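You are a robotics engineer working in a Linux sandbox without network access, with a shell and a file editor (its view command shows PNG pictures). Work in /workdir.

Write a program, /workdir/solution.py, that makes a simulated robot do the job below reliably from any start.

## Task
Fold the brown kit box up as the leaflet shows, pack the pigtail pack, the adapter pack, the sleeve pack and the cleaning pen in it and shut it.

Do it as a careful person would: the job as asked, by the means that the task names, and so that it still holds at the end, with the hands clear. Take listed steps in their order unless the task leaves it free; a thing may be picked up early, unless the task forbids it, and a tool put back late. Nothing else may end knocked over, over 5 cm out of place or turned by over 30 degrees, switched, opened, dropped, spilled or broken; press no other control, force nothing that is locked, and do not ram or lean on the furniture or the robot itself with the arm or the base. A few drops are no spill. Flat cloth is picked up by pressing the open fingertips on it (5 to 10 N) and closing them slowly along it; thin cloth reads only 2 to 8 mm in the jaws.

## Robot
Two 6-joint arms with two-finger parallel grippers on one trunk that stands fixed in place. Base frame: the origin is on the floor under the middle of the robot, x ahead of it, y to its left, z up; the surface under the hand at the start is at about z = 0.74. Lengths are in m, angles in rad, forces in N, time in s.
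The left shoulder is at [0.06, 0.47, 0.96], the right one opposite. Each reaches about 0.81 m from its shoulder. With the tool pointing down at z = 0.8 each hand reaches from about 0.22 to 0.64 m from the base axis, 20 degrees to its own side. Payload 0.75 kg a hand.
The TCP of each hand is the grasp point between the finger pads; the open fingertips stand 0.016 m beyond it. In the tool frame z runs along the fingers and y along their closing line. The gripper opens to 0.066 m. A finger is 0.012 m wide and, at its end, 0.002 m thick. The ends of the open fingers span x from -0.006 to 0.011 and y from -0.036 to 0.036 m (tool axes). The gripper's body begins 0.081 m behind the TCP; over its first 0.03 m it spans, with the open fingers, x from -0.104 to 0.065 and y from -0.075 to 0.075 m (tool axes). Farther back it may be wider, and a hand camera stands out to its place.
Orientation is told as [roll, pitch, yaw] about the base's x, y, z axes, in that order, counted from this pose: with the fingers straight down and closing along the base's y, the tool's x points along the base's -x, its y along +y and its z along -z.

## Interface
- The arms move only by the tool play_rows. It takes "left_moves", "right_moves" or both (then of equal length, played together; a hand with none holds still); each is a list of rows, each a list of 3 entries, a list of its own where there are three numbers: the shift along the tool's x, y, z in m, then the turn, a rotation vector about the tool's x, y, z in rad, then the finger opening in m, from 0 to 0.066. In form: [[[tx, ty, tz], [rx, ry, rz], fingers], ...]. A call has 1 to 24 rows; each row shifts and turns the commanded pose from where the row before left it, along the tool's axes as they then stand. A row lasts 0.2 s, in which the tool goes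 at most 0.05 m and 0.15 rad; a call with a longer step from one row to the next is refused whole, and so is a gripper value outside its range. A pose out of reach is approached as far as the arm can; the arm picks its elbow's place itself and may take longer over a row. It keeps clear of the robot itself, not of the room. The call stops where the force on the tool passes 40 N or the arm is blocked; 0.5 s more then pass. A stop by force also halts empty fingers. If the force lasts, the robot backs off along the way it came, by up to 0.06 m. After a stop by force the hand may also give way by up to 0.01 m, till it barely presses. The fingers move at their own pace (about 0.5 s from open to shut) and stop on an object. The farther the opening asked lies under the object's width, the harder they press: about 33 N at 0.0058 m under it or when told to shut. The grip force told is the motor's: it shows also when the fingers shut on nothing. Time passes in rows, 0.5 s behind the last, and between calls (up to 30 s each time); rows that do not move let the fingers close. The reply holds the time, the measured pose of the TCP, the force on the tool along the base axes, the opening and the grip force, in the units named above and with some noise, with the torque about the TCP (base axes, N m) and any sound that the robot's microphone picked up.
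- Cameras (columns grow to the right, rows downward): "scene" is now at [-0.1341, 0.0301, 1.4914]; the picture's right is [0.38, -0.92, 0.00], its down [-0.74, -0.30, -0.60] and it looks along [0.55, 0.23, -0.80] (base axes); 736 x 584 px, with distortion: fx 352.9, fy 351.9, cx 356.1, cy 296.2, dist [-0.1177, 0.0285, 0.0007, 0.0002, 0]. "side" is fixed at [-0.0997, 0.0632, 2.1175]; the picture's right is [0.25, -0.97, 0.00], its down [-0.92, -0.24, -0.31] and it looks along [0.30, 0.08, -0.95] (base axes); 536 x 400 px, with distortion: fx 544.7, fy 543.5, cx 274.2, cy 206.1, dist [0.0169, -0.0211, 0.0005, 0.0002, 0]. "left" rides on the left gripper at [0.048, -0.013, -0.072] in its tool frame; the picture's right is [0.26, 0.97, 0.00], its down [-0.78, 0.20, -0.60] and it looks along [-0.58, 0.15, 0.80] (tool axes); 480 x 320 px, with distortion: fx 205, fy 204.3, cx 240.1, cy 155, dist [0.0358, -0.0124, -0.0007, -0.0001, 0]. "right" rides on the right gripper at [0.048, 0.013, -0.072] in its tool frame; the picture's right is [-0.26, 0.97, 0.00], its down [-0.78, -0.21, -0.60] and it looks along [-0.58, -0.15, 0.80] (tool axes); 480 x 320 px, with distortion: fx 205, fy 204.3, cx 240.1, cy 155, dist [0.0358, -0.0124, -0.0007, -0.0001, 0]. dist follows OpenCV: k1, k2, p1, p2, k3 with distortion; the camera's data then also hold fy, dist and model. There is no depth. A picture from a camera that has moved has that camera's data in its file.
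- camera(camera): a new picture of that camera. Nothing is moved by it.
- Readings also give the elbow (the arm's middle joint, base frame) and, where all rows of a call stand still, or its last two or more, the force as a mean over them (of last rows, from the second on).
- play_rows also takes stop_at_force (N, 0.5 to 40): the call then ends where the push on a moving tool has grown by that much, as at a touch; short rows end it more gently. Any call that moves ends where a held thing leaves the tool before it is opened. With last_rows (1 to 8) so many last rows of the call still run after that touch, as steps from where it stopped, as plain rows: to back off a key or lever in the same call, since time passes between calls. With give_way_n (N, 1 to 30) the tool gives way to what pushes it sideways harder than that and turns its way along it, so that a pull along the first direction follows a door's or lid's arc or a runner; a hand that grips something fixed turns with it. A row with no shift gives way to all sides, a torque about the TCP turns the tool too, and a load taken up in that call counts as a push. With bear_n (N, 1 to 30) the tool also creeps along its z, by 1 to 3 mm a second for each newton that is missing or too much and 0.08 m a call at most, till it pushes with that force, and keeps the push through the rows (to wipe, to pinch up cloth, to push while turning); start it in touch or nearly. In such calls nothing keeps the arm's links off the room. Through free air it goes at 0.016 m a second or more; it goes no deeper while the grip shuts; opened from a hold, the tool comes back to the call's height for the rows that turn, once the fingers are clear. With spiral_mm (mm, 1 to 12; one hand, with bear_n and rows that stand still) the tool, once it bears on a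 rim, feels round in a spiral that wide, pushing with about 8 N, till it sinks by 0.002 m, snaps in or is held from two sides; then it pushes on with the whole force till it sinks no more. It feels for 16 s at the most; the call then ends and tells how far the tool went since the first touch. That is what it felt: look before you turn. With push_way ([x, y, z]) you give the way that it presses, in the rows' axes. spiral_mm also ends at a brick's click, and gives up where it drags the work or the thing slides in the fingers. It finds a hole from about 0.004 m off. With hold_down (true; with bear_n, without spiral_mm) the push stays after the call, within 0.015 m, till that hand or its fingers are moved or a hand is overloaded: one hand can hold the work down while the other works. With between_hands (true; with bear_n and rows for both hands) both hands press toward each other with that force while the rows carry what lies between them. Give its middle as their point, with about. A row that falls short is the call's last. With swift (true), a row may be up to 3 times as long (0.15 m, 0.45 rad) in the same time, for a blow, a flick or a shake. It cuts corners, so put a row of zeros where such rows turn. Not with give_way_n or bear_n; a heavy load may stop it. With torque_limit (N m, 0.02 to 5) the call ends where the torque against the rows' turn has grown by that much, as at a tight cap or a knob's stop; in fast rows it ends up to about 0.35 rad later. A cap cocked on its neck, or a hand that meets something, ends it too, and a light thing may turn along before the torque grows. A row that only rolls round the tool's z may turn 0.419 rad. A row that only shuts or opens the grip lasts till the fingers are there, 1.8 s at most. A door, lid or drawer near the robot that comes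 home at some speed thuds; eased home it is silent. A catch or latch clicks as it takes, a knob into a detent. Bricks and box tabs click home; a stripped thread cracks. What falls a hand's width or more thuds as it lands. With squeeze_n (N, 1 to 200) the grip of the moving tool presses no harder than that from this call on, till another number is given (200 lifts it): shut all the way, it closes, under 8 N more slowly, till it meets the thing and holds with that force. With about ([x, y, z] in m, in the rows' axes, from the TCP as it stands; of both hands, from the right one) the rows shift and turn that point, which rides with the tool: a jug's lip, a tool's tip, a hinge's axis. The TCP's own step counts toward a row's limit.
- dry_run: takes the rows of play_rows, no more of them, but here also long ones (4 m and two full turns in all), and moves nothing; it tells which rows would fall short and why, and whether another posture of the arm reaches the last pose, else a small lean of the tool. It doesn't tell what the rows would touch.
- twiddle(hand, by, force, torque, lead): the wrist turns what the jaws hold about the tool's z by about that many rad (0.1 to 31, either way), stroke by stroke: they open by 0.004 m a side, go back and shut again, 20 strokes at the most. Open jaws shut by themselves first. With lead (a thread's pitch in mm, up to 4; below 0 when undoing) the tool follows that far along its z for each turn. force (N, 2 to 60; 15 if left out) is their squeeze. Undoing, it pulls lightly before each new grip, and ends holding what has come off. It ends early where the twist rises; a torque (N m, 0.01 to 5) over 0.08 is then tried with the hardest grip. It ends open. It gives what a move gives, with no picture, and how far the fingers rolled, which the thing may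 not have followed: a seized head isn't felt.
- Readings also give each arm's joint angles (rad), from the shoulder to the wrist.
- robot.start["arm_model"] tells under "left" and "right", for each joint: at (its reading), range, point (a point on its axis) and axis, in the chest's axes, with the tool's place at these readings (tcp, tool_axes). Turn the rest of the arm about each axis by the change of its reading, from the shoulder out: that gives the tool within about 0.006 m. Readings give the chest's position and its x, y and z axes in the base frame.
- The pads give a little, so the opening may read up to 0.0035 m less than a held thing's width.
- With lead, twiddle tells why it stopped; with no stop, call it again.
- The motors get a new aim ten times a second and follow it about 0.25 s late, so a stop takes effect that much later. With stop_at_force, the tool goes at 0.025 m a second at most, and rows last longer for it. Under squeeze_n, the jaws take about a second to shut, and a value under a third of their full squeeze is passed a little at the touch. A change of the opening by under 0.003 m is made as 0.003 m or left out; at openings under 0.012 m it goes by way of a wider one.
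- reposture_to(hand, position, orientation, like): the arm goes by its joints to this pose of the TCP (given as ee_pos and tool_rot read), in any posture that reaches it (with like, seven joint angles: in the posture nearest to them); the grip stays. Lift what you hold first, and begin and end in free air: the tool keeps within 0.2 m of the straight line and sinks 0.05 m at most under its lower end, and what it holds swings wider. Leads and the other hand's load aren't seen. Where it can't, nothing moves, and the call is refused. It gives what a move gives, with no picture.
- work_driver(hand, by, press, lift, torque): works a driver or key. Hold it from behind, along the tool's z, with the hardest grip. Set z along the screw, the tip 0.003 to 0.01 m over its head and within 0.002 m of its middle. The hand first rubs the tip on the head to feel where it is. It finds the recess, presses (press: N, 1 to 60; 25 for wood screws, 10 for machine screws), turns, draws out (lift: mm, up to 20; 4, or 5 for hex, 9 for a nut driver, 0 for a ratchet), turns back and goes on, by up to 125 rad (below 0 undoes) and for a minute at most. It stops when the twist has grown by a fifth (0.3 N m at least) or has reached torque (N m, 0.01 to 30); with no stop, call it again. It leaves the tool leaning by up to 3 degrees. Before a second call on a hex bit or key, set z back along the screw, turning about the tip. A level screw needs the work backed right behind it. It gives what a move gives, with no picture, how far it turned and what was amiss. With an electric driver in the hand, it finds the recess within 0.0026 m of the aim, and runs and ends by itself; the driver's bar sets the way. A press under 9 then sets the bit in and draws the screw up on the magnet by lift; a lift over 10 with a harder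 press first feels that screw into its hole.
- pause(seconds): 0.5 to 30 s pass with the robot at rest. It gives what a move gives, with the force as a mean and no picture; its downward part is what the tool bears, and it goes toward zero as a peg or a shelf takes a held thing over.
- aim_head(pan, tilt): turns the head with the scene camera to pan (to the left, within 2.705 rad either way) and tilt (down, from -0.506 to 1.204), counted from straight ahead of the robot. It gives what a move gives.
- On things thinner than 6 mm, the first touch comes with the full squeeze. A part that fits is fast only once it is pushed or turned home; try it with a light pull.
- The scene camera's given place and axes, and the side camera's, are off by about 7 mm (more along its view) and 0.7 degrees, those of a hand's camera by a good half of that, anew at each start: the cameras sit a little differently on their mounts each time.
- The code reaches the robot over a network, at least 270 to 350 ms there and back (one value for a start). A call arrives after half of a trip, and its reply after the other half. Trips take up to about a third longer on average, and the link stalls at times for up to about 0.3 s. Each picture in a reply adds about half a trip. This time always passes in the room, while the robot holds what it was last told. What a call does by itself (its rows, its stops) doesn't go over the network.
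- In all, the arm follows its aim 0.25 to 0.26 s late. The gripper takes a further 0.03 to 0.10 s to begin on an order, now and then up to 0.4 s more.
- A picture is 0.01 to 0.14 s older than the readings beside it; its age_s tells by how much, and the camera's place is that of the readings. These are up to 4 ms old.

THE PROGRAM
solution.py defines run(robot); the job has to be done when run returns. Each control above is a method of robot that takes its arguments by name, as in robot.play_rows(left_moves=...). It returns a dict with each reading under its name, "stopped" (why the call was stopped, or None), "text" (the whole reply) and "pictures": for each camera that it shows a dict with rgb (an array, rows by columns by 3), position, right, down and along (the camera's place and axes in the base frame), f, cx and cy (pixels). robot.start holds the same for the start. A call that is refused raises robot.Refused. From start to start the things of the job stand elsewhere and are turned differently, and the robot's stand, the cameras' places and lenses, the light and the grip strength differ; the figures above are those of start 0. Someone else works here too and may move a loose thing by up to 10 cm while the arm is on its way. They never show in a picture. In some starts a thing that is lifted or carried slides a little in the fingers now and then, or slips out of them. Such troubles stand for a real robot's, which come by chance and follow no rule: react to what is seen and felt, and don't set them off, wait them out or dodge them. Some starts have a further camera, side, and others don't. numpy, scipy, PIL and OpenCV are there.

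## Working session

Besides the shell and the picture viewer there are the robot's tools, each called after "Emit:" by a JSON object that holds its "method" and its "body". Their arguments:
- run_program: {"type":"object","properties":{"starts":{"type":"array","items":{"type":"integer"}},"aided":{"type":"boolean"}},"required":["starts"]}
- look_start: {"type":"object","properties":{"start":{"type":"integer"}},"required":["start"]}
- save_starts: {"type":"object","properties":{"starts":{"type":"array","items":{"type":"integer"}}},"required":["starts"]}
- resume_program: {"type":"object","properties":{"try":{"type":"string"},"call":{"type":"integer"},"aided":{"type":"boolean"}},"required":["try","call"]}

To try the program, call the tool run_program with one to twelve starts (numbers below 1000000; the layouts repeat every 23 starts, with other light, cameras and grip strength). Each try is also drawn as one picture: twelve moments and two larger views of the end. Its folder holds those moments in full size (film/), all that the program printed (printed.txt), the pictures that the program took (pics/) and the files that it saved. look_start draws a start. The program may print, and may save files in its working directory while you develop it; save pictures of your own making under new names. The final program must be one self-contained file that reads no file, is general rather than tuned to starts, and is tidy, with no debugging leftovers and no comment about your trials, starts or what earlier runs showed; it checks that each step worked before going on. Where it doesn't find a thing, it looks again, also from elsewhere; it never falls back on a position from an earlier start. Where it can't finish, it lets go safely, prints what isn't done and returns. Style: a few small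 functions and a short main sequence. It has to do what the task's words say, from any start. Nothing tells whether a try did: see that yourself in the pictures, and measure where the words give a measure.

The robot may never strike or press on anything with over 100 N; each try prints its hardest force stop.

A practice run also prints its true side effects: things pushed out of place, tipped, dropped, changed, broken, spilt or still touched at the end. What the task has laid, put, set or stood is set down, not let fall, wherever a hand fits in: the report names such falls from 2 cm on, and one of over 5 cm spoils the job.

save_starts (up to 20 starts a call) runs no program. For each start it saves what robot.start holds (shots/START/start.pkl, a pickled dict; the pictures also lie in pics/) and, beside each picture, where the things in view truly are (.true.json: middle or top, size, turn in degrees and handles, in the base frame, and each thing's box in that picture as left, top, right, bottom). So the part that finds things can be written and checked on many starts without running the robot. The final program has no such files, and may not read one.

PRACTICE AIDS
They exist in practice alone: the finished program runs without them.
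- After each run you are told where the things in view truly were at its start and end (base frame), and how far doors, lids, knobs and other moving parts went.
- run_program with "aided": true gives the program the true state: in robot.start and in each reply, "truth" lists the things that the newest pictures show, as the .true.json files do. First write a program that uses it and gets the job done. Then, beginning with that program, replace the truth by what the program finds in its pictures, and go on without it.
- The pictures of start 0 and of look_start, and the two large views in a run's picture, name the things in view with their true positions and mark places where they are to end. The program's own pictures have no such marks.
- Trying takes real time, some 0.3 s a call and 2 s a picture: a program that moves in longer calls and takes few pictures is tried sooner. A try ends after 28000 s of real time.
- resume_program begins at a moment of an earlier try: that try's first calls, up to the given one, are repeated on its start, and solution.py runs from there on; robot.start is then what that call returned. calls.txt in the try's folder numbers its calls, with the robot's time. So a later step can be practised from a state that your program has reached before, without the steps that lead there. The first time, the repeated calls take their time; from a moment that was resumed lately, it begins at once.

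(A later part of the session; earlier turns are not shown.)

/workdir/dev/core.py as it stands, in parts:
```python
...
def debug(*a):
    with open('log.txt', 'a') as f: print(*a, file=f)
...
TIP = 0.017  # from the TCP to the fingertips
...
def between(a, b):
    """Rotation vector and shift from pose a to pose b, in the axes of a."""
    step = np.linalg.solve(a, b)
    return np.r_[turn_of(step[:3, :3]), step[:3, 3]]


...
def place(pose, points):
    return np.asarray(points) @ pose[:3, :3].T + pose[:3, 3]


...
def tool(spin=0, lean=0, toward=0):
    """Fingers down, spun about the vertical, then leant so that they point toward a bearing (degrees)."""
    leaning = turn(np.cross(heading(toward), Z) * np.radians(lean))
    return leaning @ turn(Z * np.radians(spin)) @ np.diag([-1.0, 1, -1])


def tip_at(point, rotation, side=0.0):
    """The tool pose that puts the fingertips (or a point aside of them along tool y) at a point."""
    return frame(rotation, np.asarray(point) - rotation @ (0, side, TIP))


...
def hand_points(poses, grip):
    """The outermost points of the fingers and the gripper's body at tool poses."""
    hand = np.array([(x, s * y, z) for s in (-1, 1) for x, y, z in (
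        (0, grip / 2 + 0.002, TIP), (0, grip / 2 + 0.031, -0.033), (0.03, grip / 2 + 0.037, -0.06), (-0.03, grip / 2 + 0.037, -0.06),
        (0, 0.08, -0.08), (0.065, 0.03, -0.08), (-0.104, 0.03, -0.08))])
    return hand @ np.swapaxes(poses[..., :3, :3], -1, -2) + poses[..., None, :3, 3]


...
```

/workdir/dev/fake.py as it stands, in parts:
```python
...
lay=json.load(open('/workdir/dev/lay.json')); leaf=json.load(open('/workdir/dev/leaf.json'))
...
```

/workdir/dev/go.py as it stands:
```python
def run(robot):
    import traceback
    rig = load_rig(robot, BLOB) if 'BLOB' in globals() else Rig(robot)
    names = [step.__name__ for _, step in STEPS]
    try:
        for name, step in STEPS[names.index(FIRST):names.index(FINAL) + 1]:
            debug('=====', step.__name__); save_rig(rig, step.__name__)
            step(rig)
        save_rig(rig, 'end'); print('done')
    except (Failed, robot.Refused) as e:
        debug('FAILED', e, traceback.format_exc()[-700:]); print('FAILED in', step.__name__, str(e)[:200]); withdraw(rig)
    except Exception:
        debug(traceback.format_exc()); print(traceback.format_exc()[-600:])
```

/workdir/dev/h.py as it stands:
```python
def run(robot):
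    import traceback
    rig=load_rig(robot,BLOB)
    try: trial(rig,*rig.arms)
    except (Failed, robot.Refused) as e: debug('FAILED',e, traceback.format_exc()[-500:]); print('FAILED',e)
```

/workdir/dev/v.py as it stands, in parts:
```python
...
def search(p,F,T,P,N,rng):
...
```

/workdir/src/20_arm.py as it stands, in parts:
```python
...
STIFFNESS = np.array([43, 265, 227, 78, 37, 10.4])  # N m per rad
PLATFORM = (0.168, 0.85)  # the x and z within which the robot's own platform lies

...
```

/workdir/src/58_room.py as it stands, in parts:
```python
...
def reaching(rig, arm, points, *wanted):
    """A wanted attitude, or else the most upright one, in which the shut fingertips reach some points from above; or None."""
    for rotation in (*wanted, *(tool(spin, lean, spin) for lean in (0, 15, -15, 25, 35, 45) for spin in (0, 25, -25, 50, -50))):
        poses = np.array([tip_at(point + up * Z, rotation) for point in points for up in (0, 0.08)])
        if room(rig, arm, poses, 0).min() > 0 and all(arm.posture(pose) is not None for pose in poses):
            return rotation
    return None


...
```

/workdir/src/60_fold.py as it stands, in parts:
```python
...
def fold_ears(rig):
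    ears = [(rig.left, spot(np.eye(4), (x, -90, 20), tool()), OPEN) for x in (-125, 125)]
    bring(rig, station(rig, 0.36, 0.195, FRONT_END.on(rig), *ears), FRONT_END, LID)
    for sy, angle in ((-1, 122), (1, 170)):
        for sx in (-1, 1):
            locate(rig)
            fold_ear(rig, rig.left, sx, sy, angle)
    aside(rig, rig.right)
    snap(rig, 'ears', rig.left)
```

```bash
cd /workdir; sed -i 's/^PLATFORM = (0.168, 0.85)/PLATFORM = (0.178, 0.85)/' src/20_arm.py; ./mk.py; cat dev/fake.py; time python3 dev/fake.py $(seq 0 22) 2>&1 | cut -c1-200
```

```text
#!/usr/bin/env python3
"""fake.py layouts...: plan the whole job without a robot; tells the closest approach to joint limits, the other hand, the platform and the leaflet"""
import sys,os,json,time,numpy as np
sys.path.insert(0,'/workdir/dev'); import u
os.makedirs('/tmp/fake',exist_ok=True); os.chdir('/tmp/fake')
G={'__name__':'s'}; exec(compile(open('/workdir/solution.py').read(),'solution.py','exec'),G)
V='-v' in sys.argv; rows=[0]; seen={}
def balls(arm,q,g):
    pose,axes,pts=arm.chain(q+arm.offset); h=g*500; s=1 if arm.name=='right' else -1
    B=[(0,k*(h+y),z,r) for k in(-1,1) for y,z,r in((2,14,3),(6,-2,7),(10,-18,11),(15,-36,16),(18,-58,20))]
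    B+=[(x,y,-97,17) for y in(-60,-30,0,30,60) for x in(-12,12)]+[(-83,y,z,20) for y in(-5,5) for z in(-98,-108)]+[(-50,0,-110,15),(53,13*s,-78,14),(35,13*s,-95,10)]+[(0,0,z,34) for z in(-130,-165,-200)]
    B=np.array(B)/1000; P=G['place'](pose,B[:,:3]); w=G['place'](pose,(0,0,-.2))
    F=np.array([w+(pts[2]-w)*t for t in np.linspace(0,1,8)])
    return np.vstack([P,F]),np.r_[B[:,3],[.035]*8]
def where():
    f=sys._getframe(2); o=[]
    while f.f_code.co_name not in('run','<module>'): o.append(f.f_code.co_name+(':%d'%f.f_lineno if V else '')); f=f.f_back
    return '<'.join(n for n in o if n.split(':')[0] not in('go','work'))
def move(self,paths,step=0.035,wait=0,**o):
    plans={a:a.plan(m,step) for a,m in paths.items()}; n=max(map(len,plans.values())); worst=gap=plat=leaf=9
    for k in range(n):
        for arm,plan in plans.items():
            arm.sq=o.get("squeeze_n",getattr(arm,"sq",200)); q,p,g=plan[min(k,len(plan)-1)]
            arm.row(q,p,g); c=arm.solve(arm.command,q)
            worst=min(worst,-1 if c is None else (np.ptp(arm.limits,axis=1)/2-np.abs(c-arm.limits.mean(1))).min())
            arm.q=arm.aim; arm.grip_force=5; arm.width=.056 if arm.grip==0 and getattr(arm,"sq",200)<10 else arm.grip
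        if k%2 and k<n-1: continue
        (A,ra),(B,rb)=S=[balls(a,a.aim,a.width) for a in self.arms]
        gap=min(gap,(np.linalg.norm(A[:,None]-B,axis=2)-ra[:,None]-rb).min())
        for P,r in S:
            plat=min(plat,(np.hypot(np.maximum(P[:,0]-.16,0),np.maximum(P[:,2]-.83,0))-r).min())
            if self.leaflet is not None: leaf=min(leaf,(np.maximum(G['off_leaflet'](self,P)*.866,P[:,2]-1.0)-r).min())
    for tag,v,lim in(('LIMIT',worst,.005),('GAP',gap,.008),('PLATFORM',plat,.003),('LEAFLET',leaf,.003)):
        if v<lim: k=(tag,'+'.join(a.name[0] for a in plans),where()); seen[k]=min(seen.get(k,9),round(v,3))
    rows[0]+=n+wait+4; self.reply=dict(stopped=None,time_s=0,text=''); self.heard='click'
    return True
G['Rig'].move=move; G['Arm'].grip_force=5
for n in ('save_rig','snap','things','check'): G[n]=lambda *a,**k:None
G['locate']=lambda *a,**k:0
G['holds']=lambda *a:True
G['debug']=lambda *a:print(*a) if a[0] in('FAILED',) or V or a[0]=='station' and a[-1]<-.001 else None
lay=json.load(open('/workdir/dev/lay.json')); leaf=json.load(open('/workdir/dev/leaf.json'))
def look_for(rig,arm=None,only=None):
    f={n:p.copy() for n,p in world.items() if n not in rig.packed and only in(None,n)}; rig.items.update(f); return f
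G['look_for']=look_for
carry,press=G['carry'],G['press']
def carry2(rig,name,targets):
    way=G['plan_carry'](rig,name,targets); ok=carry(rig,name,targets); p=way[3]@np.linalg.inv(way[2]); world[name]=np.r_[p[:2,3],G['yaw_of'](p)]; told.append(name[:3]+way[0].name[0].upper()); return ok
G['carry']=carry2
draw=G['draw_nearer']
def draw2(rig,name):
    G['snap']=lambda rig,tag,arm:world[name].__setitem__(slice(0,2),G['place'](arm.goal,(0,0,.017))[:2]); draw(rig,name); G['snap']=lambda *a:None; told.append('draw-'+name[:3])
G['draw_nearer']=draw2
for s in [a for a in sys.argv[1:] if a.isdigit()]:
    class Robot:
        start=u.start(int(s)); Refused=KeyError
        def __getattr__(s,n): return lambda **k:{}
    rig=G['Rig'](Robot()); L=lay[s]; b=L['brown kit box']; rig.box=G['on_table'](b[0],b[1],np.radians(b[2])); rig.leaflet=G['on_table'](*leaf[s])
    world={n:np.array([p[0],p[1],np.radians(p[2])]) for n,p in L.items() if 'box' not in n}; rows[0]=0; seen={}; told=[]; t=time.time()
    G['park'](rig); seen={}
    try:
        for name,step in G['STEPS'][1:]: step(rig)
    except G['Failed'] as e: print('FAILED',name,e)
    print('layout',s,'about %d s'%(rows[0]*.2),*told,'(%.0f s)'%(time.time()-t))
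    for k,v in seen.items(): print('   ',v,*k)
layout 0 about 751 s pigR sleR adaR cleR sleR adaR pigR (9 s)
layout 1 about 693 s adaR cleL sleR pigR (5 s)
layout 2 about 687 s cleR sleR adaR pigR (5 s)
layout 3 about 687 s cleR sleR adaR pigR (5 s)
FAILED raising the sides the left hand does not reach the box
layout 4 about 86 s adaR (2 s)
layout 5 about 688 s cleR pigR adaR sleR (5 s)
layout 6 about 746 s adaR sleR draw-pig pigR cleR sleR adaR (8 s)
layout 7 about 700 s cleR sleR pigR cleR adaR (7 s)
layout 8 about 689 s adaR cleR pigR sleR (5 s)
FAILED packing the cleaning pen is out of reach
layout 9 about 367 s adaR (3 s)
Traceback (most recent call last):
  File "/workdir/dev/fake.py", line 62, in <module>
    for name,step in G['STEPS'][1:]: step(rig)
                                     ~~~~^^^^^
  File "solution.py", line 1462, in clear_table
    move_item(rig, *moves[0])
    ~~~~~~~~~^^^^^^^^^^^^^^^^
  File "solution.py", line 1423, in move_item
    return carry(rig, name, targets)
  File "/workdir/dev/fake.py", line 48, in carry2
    way=G['plan_carry'](rig,name,targets); ok=carry(rig,name,targets); p=way[3]@np.linalg.inv(way[2]); world[name]=np.r_[p[:2,3],G['yaw_of'](p)]; told.append(name[:3]+way[0].name[0].upper()); return o
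                                              ~~~~~^^^^^^^^^^^^^^^^^^
  File "solution.py", line 1384, in carry
    picked = pick(rig, name, targets)
  File "solution.py", line 1374, in pick
    snap(rig, 'at item', arm, on_table(*rig.items[name]))
    ~~~~^^^^^^^^^^^^^^^^^^^^^^^^^^^^^^^^^^^^^^^^^^^^^^^^^
TypeError: draw2.<locals>.<lambda>() takes 3 positional arguments but 4 were given
real	0m55.776s
user	0m55.030s
sys	0m0.932s
```

```bash
cd /workdir; sed -i "s/G\['snap'\]=lambda rig,tag,arm:world/G['snap']=lambda rig,tag,arm,*a:tag=='drawn' and world/; s/G\['snap'\]=lambda \*a:None; told/G['snap']=lambda *a:None; told/" dev/fake.py; cat > dev/e49.py <<'E'
def trial(rig,L,R):
    import re
    for y in (-0.05,-0.22):
      for att in ((0,0,0),(90,0,0),(-90,0,0),(45,0,0),(0,20,180),(0,35,180),(90,20,180),(90,35,180),(45,25,180),(-10,38,80),(150,20,180)):
        out=[]
        for grip,z in ((0.066,0.746),(0.0,0.746),(0.0,0.70)):
            if y<-.1 and z<.74: continue
            poses=[tip_at((0.33,y,0.9),tool(*att))]+[tip_at((x,y,z),tool(*att)) for x in np.linspace(0.30,0.168,23)]
            rows=[];c=R.command
            for p in poses:
                s=between(c,p); rows.append([s[3:].tolist(),s[:3].tolist(),grip]); c=p
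            t=rig.robot.dry_run(right_moves=rows)['text']
            m=re.search(r'rows? (\d+)[^\n]*',t)
            if m and int(m.group(1))>1:
                k=int(m.group(1))-1; P=hand_points(poses[k],grip); low=P[P[:,2]<0.86]; j=low[:,0].argmin()
                sh=re.search(r'short by ([\d.]+)',t)
                out.append('tip %.3f near %s %s %s'%(place(poses[k],Z*TIP)[0],low[j][::2].round(3),sh and sh.group(1),'body' in m.group(0)))
            else: out.append(t[:120])
        debug(y,att,*out,sep=' | ')
    debug(t)
E
./mk.py dev/e49.py 098_start36 clear_table; python3 - <<'E'
import json
L=json.load(open('/workdir/dev/lay.json'))
for k,l in L.items(): print(k, [(n[:3],p) for n,p in l.items() if p[0]<0.27])
E
```

```text
098_start36 ['32 60.6 s aim_head']
0 [('sle', [0.244, -0.035, -13.0])]
1 [('cle', [0.264, -0.143, -105.0])]
2 []
3 []
4 []
5 [('ada', [0.23, -0.307, -36.0])]
6 [('sle', [0.241, -0.071, 107.0])]
7 []
8 [('pig', [0.247, -0.232, 170.0])]
9 [('cle', [0.206, -0.188, -113.0])]
10 []
11 []
12 [('cle', [0.237, -0.176, -106.0])]
13 [('bro', [0.249, 0.192, -2.0]), ('sle', [0.269, -0.157, -69.0])]
14 [('cle', [0.247, -0.277, -76.0])]
15 [('cle', [0.248, -0.008, 79.0])]
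16 [('cle', [0.225, -0.226, -98.0])]
17 [('cle', [0.24, -0.053, -89.0])]
18 [('sle', [0.232, -0.023, 168.0]), ('cle', [0.266, -0.146, 127.0])]
19 []
20 [('sle', [0.235, -0.113, -51.0])]
21 [('sle', [0.238, -0.246, 4.0])]
22 []
```

Emit:
{"method": "resume_program", "body": {"try": "098_start36", "call": 32, "aided": true}}

```text
start 36: the program crashed; ended at 62 s after 3 calls; force stops 0; side effects: none; picture: runs/099_start36/film.png
truly, at the start (base frame, m): brown kit box middle [0.249, 0.192, 0.741], turned -2.0 degrees; pigtail pack middle [0.479, 0.066, 0.75], turned 141.0 degrees; brown kit box inside top [0.249, 0.194, 0.743], turned -2.0 degrees; adapter pack middle [0.409, -0.168, 0.751], turned 13.0 degrees; sleeve pack middle [0.269, -0.157, 0.749], turned -69.0 degrees; cleaning pen middle [0.368, -0.037, 0.749], turned -175.0 degrees; brown kit box right back ear middle [0.372, 0.305, 0.741], turned to 0.0 degrees (shut 90.0, open 0.0); brown kit box right side middle [0.367, 0.187, 0.741], turned to 0.0 degrees (shut 90.0, open 0.0); brown kit box right lid wing middle [0.367, 0.422, 0.741], turned to 0.0 degrees (shut 90.0, open 0.0); brown kit box back wall middle [0.254, 0.31, 0.741], turned to -0.0 degrees (shut 90.0, open 0.0); brown kit box right front ear middle [0.362, 0.07, 0.741], turned to -0.0 degrees (shut 90.0, open 0.0); brown kit box inner wall middle [0.242, 0.015, 0.741], turned to -0.0 degrees (shut 90.0, open 0.0); leaflet middle [0.667, 0.137, 0.873], turned -91.0 degrees; brown kit box wall top middle [0.243, 0.044, 0.741], turned to -0.0 degrees (shut 90.0, open 0.0); brown kit box lid middle [0.259, 0.423, 0.741], turned to 0.0 degrees (shut 90.0, open 0.0); brown kit box front wall middle [0.244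, 0.074, 0.741], turned to -0.0 degrees (shut 90.0, open 0.0)
truly, at the end (base frame, m): brown kit box middle [0.249, 0.192, 0.741], turned -2.0 degrees; pigtail pack middle [0.479, 0.066, 0.75], turned 141.0 degrees; brown kit box inside top [0.249, 0.194, 0.743], turned -2.0 degrees; adapter pack middle [0.409, -0.168, 0.751], turned 13.0 degrees; sleeve pack middle [0.269, -0.157, 0.749], turned -69.0 degrees; cleaning pen middle [0.368, -0.037, 0.749], turned -175.0 degrees; brown kit box back wall middle [0.254, 0.31, 0.741], turned to -0.0 degrees (shut 90.0, open 0.0); brown kit box lid middle [0.259, 0.423, 0.741], turned to 0.0 degrees (shut 90.0, open 0.0); brown kit box right lid wing middle [0.367, 0.422, 0.741], turned to 0.0 degrees (shut 90.0, open 0.0); brown kit box right back ear middle [0.372, 0.305, 0.741], turned to 0.0 degrees (shut 90.0, open 0.0); brown kit box left lid wing middle [0.151, 0.431, 0.741], turned to 0.0 degrees (shut 90.0, open 0.0); brown kit box left back ear middle [0.136, 0.315, 0.741], turned to 0.0 degrees (shut 90.0, open 0.0); brown kit box lid flap middle [0.264, 0.532, 0.741], turned to 0.0 degrees (shut 90.0, open 0.0); brown kit box right side middle [0.367, 0.187, 0.741], turned to 0.0 degrees (shut 90.0, open 0.0); brown kit box left side middle [0.131, 0.197, 0.741], turned to 0.0 degrees (shut 90.0, open 0.0); brown kit box front wall middle [0.244, 0.074, 0.741], turned to -0.0 degrees (shut 90.0, open 0.0)
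truly, parts that move: brown kit box right back ear turns from 90 (shut) to 0 (open) degrees: 0 at the start, 0 to 0 on the way, 0 at the end; brown kit box right side turns from 90 (shut) to 0 (open) degrees: 0 at the start, 0 to 0 on the way, 0 at the end; brown kit box right lid wing turns from 90 (shut) to 0 (open) degrees: 0 at the start, 0 to 0 on the way, 0 at the end; brown kit box back wall turns from 90 (shut) to 0 (open) degrees: -0 at the start, -0 to -0 on the way, -0 at the end; brown kit box right front ear turns from 90 (shut) to 0 (open) degrees: -0 at the start, -0 to -0 on the way, -0 at the end; brown kit box inner wall turns from 90 (shut) to 0 (open) degrees: -0 at the start, -0 to -0 on the way, -0 at the end; brown kit box wall top turns from 90 (shut) to 0 (open) degrees: -0 at the start, -0 to -0 on the way, -0 at the end; brown kit box lid turns from 90 (shut) to 0 (open) degrees: 0 at the start, 0 to 0 on the way, 0 at the end
Traceback (most recent call last):
  File "solution.py", line 1640, in run
    try: trial(rig,*rig.arms)
         ~~~~~^^^^^^^^^^^^^^^
  File "solution.py", line 1660, in trial
    debug(y,att,*out,sep=' | ')
    ~~~~~^^^^^^^^^^^^^^^^^^^^^^
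TypeError: debug() got an unexpected keyword argument 'sep'
```

```bash
cd /workdir; sed -i "s/debug(y,att,\*out,sep=' | ')/debug(y,att,' | '.join(out))/" dev/e49.py; ./mk.py dev/e49.py 098_start36 clear_table
```

```text
098_start36 ['32 60.6 s aim_head']
```

Emit:
{"method": "resume_program", "body": {"try": "098_start36", "call": 32, "aided": true}}

```text
start 36: the program ran to its end; ended at 79 s after 55 calls; force stops 0; side effects: none; picture: runs/100_start36/film.png
truly, at the start (base frame, m): brown kit box middle [0.249, 0.192, 0.741], turned -2.0 degrees; pigtail pack middle [0.479, 0.066, 0.75], turned 141.0 degrees; brown kit box inside top [0.249, 0.194, 0.743], turned -2.0 degrees; adapter pack middle [0.409, -0.168, 0.751], turned 13.0 degrees; sleeve pack middle [0.269, -0.157, 0.749], turned -69.0 degrees; cleaning pen middle [0.368, -0.037, 0.749], turned -175.0 degrees; brown kit box right back ear middle [0.372, 0.305, 0.741], turned to 0.0 degrees (shut 90.0, open 0.0); brown kit box right side middle [0.367, 0.187, 0.741], turned to 0.0 degrees (shut 90.0, open 0.0); brown kit box right lid wing middle [0.367, 0.422, 0.741], turned to 0.0 degrees (shut 90.0, open 0.0); brown kit box back wall middle [0.254, 0.31, 0.741], turned to -0.0 degrees (shut 90.0, open 0.0); brown kit box right front ear middle [0.362, 0.07, 0.741], turned to -0.0 degrees (shut 90.0, open 0.0); brown kit box inner wall middle [0.242, 0.015, 0.741], turned to -0.0 degrees (shut 90.0, open 0.0); leaflet middle [0.667, 0.137, 0.873], turned -91.0 degrees; brown kit box wall top middle [0.243, 0.044, 0.741], turned to -0.0 degrees (shut 90.0, open 0.0); brown kit box lid middle [0.259, 0.423, 0.741], turned to 0.0 degrees (shut 90.0, open 0.0);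 brown kit box front wall middle [0.244, 0.074, 0.741], turned to -0.0 degrees (shut 90.0, open 0.0)
truly, at the end (base frame, m): brown kit box middle [0.249, 0.192, 0.741], turned -2.0 degrees; pigtail pack middle [0.479, 0.066, 0.75], turned 141.0 degrees; brown kit box inside top [0.249, 0.194, 0.743], turned -2.0 degrees; adapter pack middle [0.409, -0.168, 0.751], turned 13.0 degrees; sleeve pack middle [0.269, -0.157, 0.749], turned -69.0 degrees; cleaning pen middle [0.368, -0.037, 0.749], turned -175.0 degrees; brown kit box back wall middle [0.254, 0.31, 0.741], turned to -0.0 degrees (shut 90.0, open 0.0); brown kit box lid middle [0.259, 0.423, 0.741], turned to 0.0 degrees (shut 90.0, open 0.0); brown kit box right lid wing middle [0.367, 0.422, 0.741], turned to 0.0 degrees (shut 90.0, open 0.0); brown kit box right back ear middle [0.372, 0.305, 0.741], turned to 0.0 degrees (shut 90.0, open 0.0); brown kit box left lid wing middle [0.151, 0.431, 0.741], turned to 0.0 degrees (shut 90.0, open 0.0); brown kit box left back ear middle [0.136, 0.315, 0.741], turned to 0.0 degrees (shut 90.0, open 0.0); brown kit box lid flap middle [0.264, 0.532, 0.741], turned to 0.0 degrees (shut 90.0, open 0.0); brown kit box right side middle [0.367, 0.187, 0.741], turned to 0.0 degrees (shut 90.0, open 0.0); brown kit box left side middle [0.131, 0.197, 0.741], turned to 0.0 degrees (shut 90.0, open 0.0); brown kit box front wall middle [0.244, 0.074, 0.741], turned to -0.0 degrees (shut 90.0, open 0.0)
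truly, parts that move: brown kit box right back ear turns from 90 (shut) to 0 (open) degrees: 0 at the start, 0 to 0 on the way, 0 at the end; brown kit box right side turns from 90 (shut) to 0 (open) degrees: 0 at the start, 0 to 0 on the way, 0 at the end; brown kit box right lid wing turns from 90 (shut) to 0 (open) degrees: 0 at the start, 0 to 0 on the way, 0 at the end; brown kit box back wall turns from 90 (shut) to 0 (open) degrees: -0 at the start, -0 to -0 on the way, -0 at the end; brown kit box right front ear turns from 90 (shut) to 0 (open) degrees: -0 at the start, -0 to -0 on the way, -0 at the end; brown kit box inner wall turns from 90 (shut) to 0 (open) degrees: -0 at the start, -0 to -0 on the way, -0 at the end; brown kit box wall top turns from 90 (shut) to 0 (open) degrees: -0 at the start, -0 to -0 on the way, -0 at the end; brown kit box lid turns from 90 (shut) to 0 (open) degrees: 0 at the start, 0 to 0 on the way, 0 at the end
```

```bash
cd /workdir; cut -c1-220 runs/100*/log.txt
```

```text
-0.05 (0, 0, 0) tip 0.198 near [0.133 0.843] 0.004 True | tip 0.198 near [0.133 0.843] 0.004 True | tip 0.234 near [0.169 0.797] 0.005 True
-0.05 (90, 0, 0) tip 0.228 near [0.148 0.843] 0.008 True | tip 0.228 near [0.148 0.843] 0.008 True | tip 0.246 near [0.166 0.797] 0.004 True
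-0.05 (-90, 0, 0) tip 0.228 near [0.148 0.843] 0.007 True | tip 0.228 near [0.148 0.843] 0.007 True | tip 0.246 near [0.166 0.797] 0.004 True
-0.05 (45, 0, 0) tip 0.228 near [0.157 0.823] 0.008 True | tip 0.228 near [0.161 0.843] 0.008 True | tip 0.234 near [0.167 0.797] 0.005 True
-0.05 (0, 20, 180) tip 0.174 near [0.146 0.859] 0.005 True | tip 0.174 near [0.146 0.859] 0.005 True | tip 0.198 near [0.17  0.813] 0.004 True
-0.05 (0, 35, 180) tip 0.168 near [0.168 0.746] 0.007 True | tip 0.168 near [0.168 0.746] 0.007 True | every row is in reach
-0.05 (90, 20, 180) tip 0.204 near [0.161 0.815] 0.007 True | tip 0.204 near [0.192 0.804] 0.007 True | tip 0.210 near [0.168 0.819] 0.004 True
-0.05 (90, 35, 180) tip 0.198 near [0.169 0.766] 0.005 True | tip 0.198 near [0.196 0.747] 0.005 True | tip 0.186 near [0.176 0.825] 0.008 True
-0.05 (45, 25, 180) tip 0.198 near [0.166 0.846] 0.004 True | tip 0.198 near [0.188 0.836] 0.004 True | tip 0.198 near [0.178 0.816] 0.004 True
-0.05 (-10, 38, 80) tip 0.240 near [0.162 0.804] 0.004 True | tip 0.240 near [0.162 0.804] 0.004 True | tip 0.240 near [0.162 0.758] 0.008 True
-0.05 (150, 20, 180) tip 0.198 near [0.167 0.839] 0.004 True | tip 0.198 near [0.183 0.834] 0.004 True | tip 0.192 near [0.126 0.827] 0.008 True
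-0.22 (0, 0, 0) tip 0.198 near [0.133 0.843] 0.005 True | tip 0.198 near [0.133 0.843] 0.005 True
-0.22 (90, 0, 0) tip 0.228 near [0.148 0.843] 0.008 True | tip 0.228 near [0.148 0.843] 0.008 True
-0.22 (-90, 0, 0) tip 0.228 near [0.148 0.843] 0.007 True | tip 0.228 near [0.148 0.843] 0.007 True
-0.22 (45, 0, 0) tip 0.228 near [0.157 0.823] 0.007 True | tip 0.228 near [0.161 0.843] 0.007 True
-0.22 (0, 20, 180) tip 0.174 near [0.146 0.859] 0.005 True | tip 0.174 near [0.146 0.859] 0.005 True
-0.22 (0, 35, 180) tip 0.168 near [0.168 0.746] 0.006 True | tip 0.168 near [0.168 0.746] 0.006 True
-0.22 (90, 20, 180) tip 0.204 near [0.161 0.815] 0.007 True | tip 0.204 near [0.192 0.804] 0.007 True
-0.22 (90, 35, 180) tip 0.198 near [0.169 0.766] 0.005 True | tip 0.198 near [0.196 0.747] 0.005 True
-0.22 (45, 25, 180) tip 0.198 near [0.166 0.846] 0.004 True | tip 0.198 near [0.188 0.836] 0.004 True
-0.22 (-10, 38, 80) tip 0.240 near [0.162 0.804] 0.007 True | tip 0.240 near [0.162 0.804] 0.007 True
-0.22 (150, 20, 180) tip 0.198 near [0.167 0.839] 0.004 True | tip 0.198 near [0.183 0.834] 0.004 True
right hand would fall short: row 19, 20, 21, 22, 23, 24 (row 19: the arm would meet the robot's body; short by 0.004 m and 0.0 rad; no clear posture reaches the last pose from here)
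```

```bash
cd /workdir; sed -i 's/^PLATFORM = (0.178, 0.85)/PLATFORM = (0.175, 0.85)/' src/20_arm.py; sed -i 's/for lean in (0, 15, -15, 25, 35, 45)/for lean in (0, 15, -15, 25, -30, 35, 45)/' src/58_room.py; ./mk.py; (for i in "0 1 2 3 4 5" "6 7 8 9 10 11" "12 13 14 15 16 17" "18 19 20 21 22"; do python3 dev/fake.py $i > /tmp/f_${i%% *}.txt 2>&1 & done; wait); cat /tmp/f_0.txt /tmp/f_6.txt /tmp/f_12.txt /tmp/f_18.txt | cut -c1-200; nproc
```

```text
layout 0 about 751 s pigR sleR adaR cleR sleR adaR pigR (22 s)
layout 1 about 693 s adaR cleL sleR pigR (12 s)
layout 2 about 687 s cleR sleR adaR pigR (12 s)
layout 3 about 687 s cleR sleR adaR pigR (11 s)
FAILED raising the sides the left hand does not reach the box
layout 4 about 86 s adaR (4 s)
layout 5 about 688 s cleR pigR adaR sleR (12 s)
layout 6 about 746 s adaR sleR draw-pig pigR cleR sleR adaR (19 s)
layout 7 about 700 s cleR sleR pigR cleR adaR (15 s)
layout 8 about 689 s adaR cleR pigR sleR (12 s)
layout 9 about 704 s adaR draw-cle cleR pigR sleR (12 s)
layout 10 about 727 s cleR draw-ada adaL pigR cleR sleR (16 s)
layout 11 about 679 s adaR cleR pigR sleR (7 s)
layout 12 about 685 s pigR adaR cleR sleR (12 s)
    0.0 LEAFLET l hop<fold_ear<fold_ears
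layout 13 about 761 s draw-pig draw-pig pigR cleR cleR pigR sleR adaR (21 s)
layout 14 about 685 s pigR sleR adaR cleR (12 s)
layout 15 about 726 s cleR draw-pig pigR sleR cleR adaR (15 s)
layout 16 about 709 s draw-cle cleR pigR adaR sleR (12 s)
layout 17 about 740 s adaR cleR cleR adaR sleR pigR (11 s)
layout 18 about 733 s adaR sleR sleR pigR adaR cleR (18 s)
layout 19 about 689 s adaR cleR pigR sleR (12 s)
layout 20 about 738 s adaR cleR sleR adaR cleR pigR (19 s)
layout 21 about 721 s pigR adaR cleR sleR (12 s)
layout 22 about 746 s draw-pig pigR adaR sleR adaR pigR cleR (17 s)
2
```

```bash
cd /workdir; sed -i 's/for x in (-125, 125)\]/for x in (-131, 131)]/' src/60_fold.py; ./mk.py; python3 dev/fake.py 12 13 14 20
```

```text
layout 12 about 685 s pigR adaR cleR sleR (5 s)
layout 13 about 761 s draw-pig draw-pig pigR cleR cleR pigR sleR adaR (9 s)
layout 14 about 685 s pigR sleR adaR cleR (5 s)
layout 20 about 738 s adaR cleR sleR adaR cleR pigR (8 s)
```

Emit:
{"method": "run_program", "body": {"starts": [24,48,26], "aided": true}}

```text
start 24: the program ran to its end; ended at 565 s after 304 calls; force stops 0; side effects: none; picture: runs/101_start24/film.png
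truly, at the start (base frame, m): brown kit box middle [0.419, 0.139, 0.741], turned -15.0 degrees; pigtail pack middle [0.556, -0.209, 0.75], turned 132.0 degrees; brown kit box inside top [0.42, 0.14, 0.743], turned -15.0 degrees; adapter pack middle [0.514, -0.115, 0.751], turned -15.0 degrees; sleeve pack middle [0.373, -0.144, 0.749], turned -89.0 degrees; cleaning pen middle [0.264, -0.143, 0.749], turned -105.0 degrees; brown kit box front wall middle [0.389, 0.024, 0.741], turned to -0.0 degrees (shut 90.0, open 0.0); brown kit box left front ear middle [0.275, 0.055, 0.741], turned to -0.0 degrees (shut 90.0, open 0.0); brown kit box wall top middle [0.381, -0.005, 0.741], turned to -0.0 degrees (shut 90.0, open 0.0); brown kit box left side middle [0.305, 0.169, 0.741], turned to 0.0 degrees (shut 90.0, open 0.0); brown kit box inner wall middle [0.374, -0.033, 0.741], turned to -0.0 degrees (shut 90.0, open 0.0); brown kit box right front ear middle [0.503, -0.005, 0.741], turned to -0.0 degrees (shut 90.0, open 0.0); brown kit box right side middle [0.534, 0.109, 0.741], turned to 0.0 degrees (shut 90.0, open 0.0); brown kit box back wall middle [0.449, 0.253, 0.741], turned to -0.0 degrees (shut 90.0, open 0.0); brown kit box left back ear middle [0.335, 0.282, 0.741], turned to 0.0 degrees (shut 90.0, open 0.0); brown kit box right back ear middle [0.563, 0.222, 0.741], turned to 0.0 degrees (shut 90.0, open 0.0)
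truly, at the end (base frame, m): brown kit box middle [0.354, 0.178, 0.742], turned -2.0 degrees; pigtail pack middle [0.556, -0.209, 0.75], turned 132.0 degrees; brown kit box inside top [0.355, 0.18, 0.743], turned -2.0 degrees; adapter pack middle [0.514, -0.115, 0.751], turned -15.0 degrees; sleeve pack middle [0.373, -0.144, 0.749], turned -89.0 degrees; cleaning pen middle [0.264, -0.143, 0.749], turned -105.0 degrees; brown kit box left back ear middle [0.286, 0.267, 0.776], turned to 93.5 degrees (shut 90.0, open 0.0); brown kit box left lid wing middle [0.255, 0.416, 0.742], turned to 0.1 degrees (shut 90.0, open 0.0); brown kit box back wall middle [0.358, 0.296, 0.742], turned to -0.0 degrees (shut 90.0, open 0.0); brown kit box lid middle [0.362, 0.409, 0.741], turned to 0.0 degrees (shut 90.0, open 0.0); brown kit box left side middle [0.255, 0.181, 0.767], turned to 72.4 degrees (shut 90.0, open 0.0); brown kit box right back ear middle [0.432, 0.262, 0.777], turned to 93.9 degrees (shut 90.0, open 0.0); brown kit box lid flap middle [0.366, 0.518, 0.742], turned to 0.0 degrees (shut 90.0, open 0.0); brown kit box right lid wing middle [0.47, 0.409, 0.742], turned to 0.1 degrees (shut 90.0, open 0.0); brown kit box right side middle [0.456, 0.175, 0.766], turned to 67.2 degrees (shut 90.0, open 0.0); brown kit box left front ear middle [0.277, 0.08, 0.775], turned to 64.1 degrees (shut 90.0, open 0.0)
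truly, parts that move: brown kit box front wall turns from 90 (shut) to 0 (open) degrees: -0 at the start, -0.1 to 7.6 on the way, 0 at the end; brown kit box left front ear turns from 90 (shut) to 0 (open) degrees: -0 at the start, -0 to 120.1 on the way, 64.1 at the end; brown kit box wall top turns from 90 (shut) to 0 (open) degrees: -0 at the start, -0.1 to 112 on the way, 62.5 at the end; brown kit box left side turns from 90 (shut) to 0 (open) degrees: 0 at the start, 0 to 133.2 on the way, 72.4 at the end; brown kit box inner wall turns from 90 (shut) to 0 (open) degrees: -0 at the start, -0 to 20.4 on the way, 7.4 at the end; brown kit box right front ear turns from 90 (shut) to 0 (open) degrees: -0 at the start, -0 to 117.8 on the way, 62.7 at the end; brown kit box right side turns from 90 (shut) to 0 (open) degrees: 0 at the start, 0 to 124.5 on the way, 67.2 at the end; brown kit box back wall turns from 90 (shut) to 0 (open) degrees: -0 at the start, -0.2 to 0.2 on the way, -0 at the end
FAILED in lock_front the wall top could not be creased

start 48: the program ran to its end; ended at 1049 s after 566 calls; force stops 0; side effects: none; picture: runs/101_start48/film.png
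truly, at the start (base frame, m): brown kit box middle [0.36, 0.152, 0.741], turned 7.0 degrees; pigtail pack middle [0.523, -0.175, 0.75], turned -86.0 degrees; brown kit box inside top [0.36, 0.154, 0.743], turned 7.0 degrees; adapter pack middle [0.446, -0.165, 0.751], turned 168.0 degrees; sleeve pack middle [0.365, -0.141, 0.749], turned -91.0 degrees; cleaning pen middle [0.285, -0.123, 0.749], turned 79.0 degrees; brown kit box inner wall middle [0.383, -0.024, 0.741], turned to -0.0 degrees (shut 90.0, open 0.0); brown kit box wall top middle [0.379, 0.005, 0.741], turned to -0.0 degrees (shut 90.0, open 0.0); brown kit box front wall middle [0.375, 0.035, 0.741], turned to -0.0 degrees (shut 90.0, open 0.0); brown kit box left side middle [0.243, 0.137, 0.741], turned to 0.0 degrees (shut 90.0, open 0.0); brown kit box left front ear middle [0.258, 0.02, 0.741], turned to -0.0 degrees (shut 90.0, open 0.0); brown kit box right side middle [0.477, 0.167, 0.741], turned to 0.0 degrees (shut 90.0, open 0.0); brown kit box right front ear middle [0.492, 0.051, 0.741], turned to -0.0 degrees (shut 90.0, open 0.0); brown kit box back wall middle [0.345, 0.269, 0.741], turned to -0.0 degrees (shut 90.0, open 0.0); brown kit box left back ear middle [0.228, 0.253, 0.741], turned to 0.0 degrees (shut 90.0, open 0.0); brown kit box right back ear middle [0.462, 0.284, 0.741], turned to 0.0 degrees (shut 90.0, open 0.0)
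truly, at the end (base frame, m): brown kit box middle [0.38, -0.109, 0.741], turned 1.0 degrees; pigtail pack middle [0.344, -0.131, 0.753], turned -91.0 degrees; brown kit box inside top [0.38, -0.108, 0.743], turned 1.0 degrees; adapter pack middle [0.343, -0.063, 0.754], turned 89.0 degrees; sleeve pack middle [0.422, -0.14, 0.752], turned -91.0 degrees; cleaning pen middle [0.39, -0.071, 0.752], turned 90.0 degrees; brown kit box wall top middle [0.381, -0.198, 0.795], turned to 90.2 degrees (shut 90.0, open 0.0); brown kit box left front ear middle [0.319, -0.199, 0.768], turned to 89.6 degrees (shut 90.0, open 0.0); brown kit box front wall middle [0.381, -0.201, 0.768], turned to 89.5 degrees (shut 90.0, open 0.0); brown kit box lid flap middle [0.381, -0.19, 0.772], turned to 88.6 degrees (shut 90.0, open 0.0); brown kit box inner wall middle [0.381, -0.194, 0.768], turned to 89.1 degrees (shut 90.0, open 0.0); brown kit box right front ear middle [0.444, -0.197, 0.768], turned to 89.6 degrees (shut 90.0, open 0.0); brown kit box left lid wing middle [0.295, -0.108, 0.774], turned to 97.0 degrees (shut 90.0, open 0.0); brown kit box left side middle [0.288, -0.111, 0.768], turned to 89.3 degrees (shut 90.0, open 0.0); brown kit box lid middle [0.38, -0.103, 0.794], turned to 91.3 degrees (shut 90.0, open 0.0); brown kit box right lid wing middle [0.464, -0.105, 0.774], turned to 97.0 degrees (shut 90.0, open 0.0)
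truly, parts that move: brown kit box inner wall turns from 90 (shut) to 0 (open) degrees: -0 at the start, -0.4 to 109.6 on the way, 89.1 at the end; brown kit box wall top turns from 90 (shut) to 0 (open) degrees: -0 at the start, -0.1 to 114.6 on the way, 90.2 at the end; brown kit box front wall turns from 90 (shut) to 0 (open) degrees: -0 at the start, -0.2 to 92.8 on the way, 89.5 at the end; brown kit box left side turns from 90 (shut) to 0 (open) degrees: 0 at the start, 0 to 128.3 on the way, 89.3 at the end; brown kit box left front ear turns from 90 (shut) to 0 (open) degrees: -0 at the start, -0 to 118.7 on the way, 89.6 at the end; brown kit box right side turns from 90 (shut) to 0 (open) degrees: 0 at the start, 0 to 124.7 on the way, 89.3 at the end; brown kit box right front ear turns from 90 (shut) to 0 (open) degrees: -0 at the start, -0 to 119.3 on the way, 89.6 at the end; brown kit box back wall turns from 90 (shut) to 0 (open) degrees: -0 at the start, -0.3 to 90.5 on the way, 88.8 at the end
done

start 26: the program ran to its end; ended at 388 s after 209 calls; force stops 1, the hardest at 40 N; side effects: none; picture: runs/101_start26/film.png
truly, at the start (base frame, m): brown kit box middle [0.367, 0.067, 0.741], turned 31.0 degrees; pigtail pack middle [0.535, -0.273, 0.75], turned 49.0 degrees; brown kit box inside top [0.366, 0.069, 0.743], turned 31.0 degrees; adapter pack middle [0.379, -0.199, 0.751], turned 112.0 degrees; sleeve pack middle [0.635, -0.193, 0.749], turned -166.0 degrees; cleaning pen middle [0.477, -0.171, 0.749], turned -129.0 degrees; brown kit box left front ear middle [0.326, -0.094, 0.741], turned to -0.0 degrees (shut 90.0, open 0.0); brown kit box inner wall middle [0.458, -0.085, 0.741], turned to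 -0.0 degrees (shut 90.0, open 0.0); brown kit box left side middle [0.266, 0.007, 0.741], turned to 0.0 degrees (shut 90.0, open 0.0); brown kit box left back ear middle [0.206, 0.108, 0.741], turned to 0.0 degrees (shut 90.0, open 0.0); brown kit box wall top middle [0.443, -0.06, 0.741], turned to -0.0 degrees (shut 90.0, open 0.0); brown kit box back wall middle [0.307, 0.169, 0.741], turned to -0.0 degrees (shut 90.0, open 0.0); brown kit box front wall middle [0.428, -0.034, 0.741], turned to -0.0 degrees (shut 90.0, open 0.0); brown kit box left lid wing middle [0.154, 0.214, 0.741], turned to 0.0 degrees (shut 90.0, open 0.0); brown kit box lid middle [0.249, 0.266, 0.741], turned to -0.0 degrees (shut 90.0, open 0.0); brown kit box right back ear middle [0.408, 0.229, 0.741], turned to 0.0 degrees (shut 90.0, open 0.0)
truly, at the end (base frame, m): brown kit box middle [0.357, 0.202, 0.742], turned -2.0 degrees; pigtail pack middle [0.535, -0.273, 0.75], turned 49.0 degrees; brown kit box inside top [0.357, 0.203, 0.743], turned -2.0 degrees; adapter pack middle [0.379, -0.199, 0.751], turned 112.0 degrees; sleeve pack middle [0.635, -0.193, 0.749], turned -166.0 degrees; cleaning pen middle [0.477, -0.171, 0.749], turned -129.0 degrees; brown kit box left back ear middle [0.286, 0.29, 0.776], turned to 92.6 degrees (shut 90.0, open 0.0); brown kit box left lid wing middle [0.255, 0.439, 0.742], turned to 0.1 degrees (shut 90.0, open 0.0); brown kit box left side middle [0.256, 0.204, 0.767], turned to 70.0 degrees (shut 90.0, open 0.0); brown kit box back wall middle [0.36, 0.32, 0.742], turned to -0.0 degrees (shut 90.0, open 0.0); brown kit box right back ear middle [0.432, 0.286, 0.777], turned to 93.7 degrees (shut 90.0, open 0.0); brown kit box lid middle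 [0.363, 0.433, 0.741], turned to -0.0 degrees (shut 90.0, open 0.0); brown kit box lid flap middle [0.366, 0.541, 0.742], turned to 0.1 degrees (shut 90.0, open 0.0); brown kit box left front ear middle [0.277, 0.101, 0.775], turned to 59.8 degrees (shut 90.0, open 0.0); brown kit box right lid wing middle [0.471, 0.433, 0.742], turned to 0.1 degrees (shut 90.0, open 0.0); brown kit box right side middle [0.458, 0.199, 0.766], turned to 69.1 degrees (shut 90.0, open 0.0)
truly, parts that move: brown kit box left front ear turns from 90 (shut) to 0 (open) degrees: -0 at the start, -0 to 113.4 on the way, 59.8 at the end; brown kit box inner wall turns from 90 (shut) to 0 (open) degrees: -0 at the start, -0 to 0.4 on the way, 0.1 at the end; brown kit box left side turns from 90 (shut) to 0 (open) degrees: 0 at the start, 0 to 130.1 on the way, 70 at the end; brown kit box left back ear turns from 90 (shut) to 0 (open) degrees: 0 at the start, 0 to 171.9 on the way, 92.6 at the end; brown kit box wall top turns from 90 (shut) to 0 (open) degrees: -0 at the start, -0.1 to 0.1 on the way, 0 at the end; brown kit box back wall turns from 90 (shut) to 0 (open) degrees: -0 at the start, -0.1 to 0.3 on the way, -0 at the end; brown kit box front wall turns from 90 (shut) to 0 (open) degrees: -0 at the start, -0.5 to 0.6 on the way, 0.5 at the end; brown kit box left lid wing turns from 90 (shut) to 0 (open) degrees: 0 at the start, 0 to 0.1 on the way, 0.1 at the end
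FAILED in lock_front the right hand was stopped: stopped in row 11 (left hand): the force on the tool passed its limit at 40 N (the readings are from after the stop); the commanded pose is now the measured one
```

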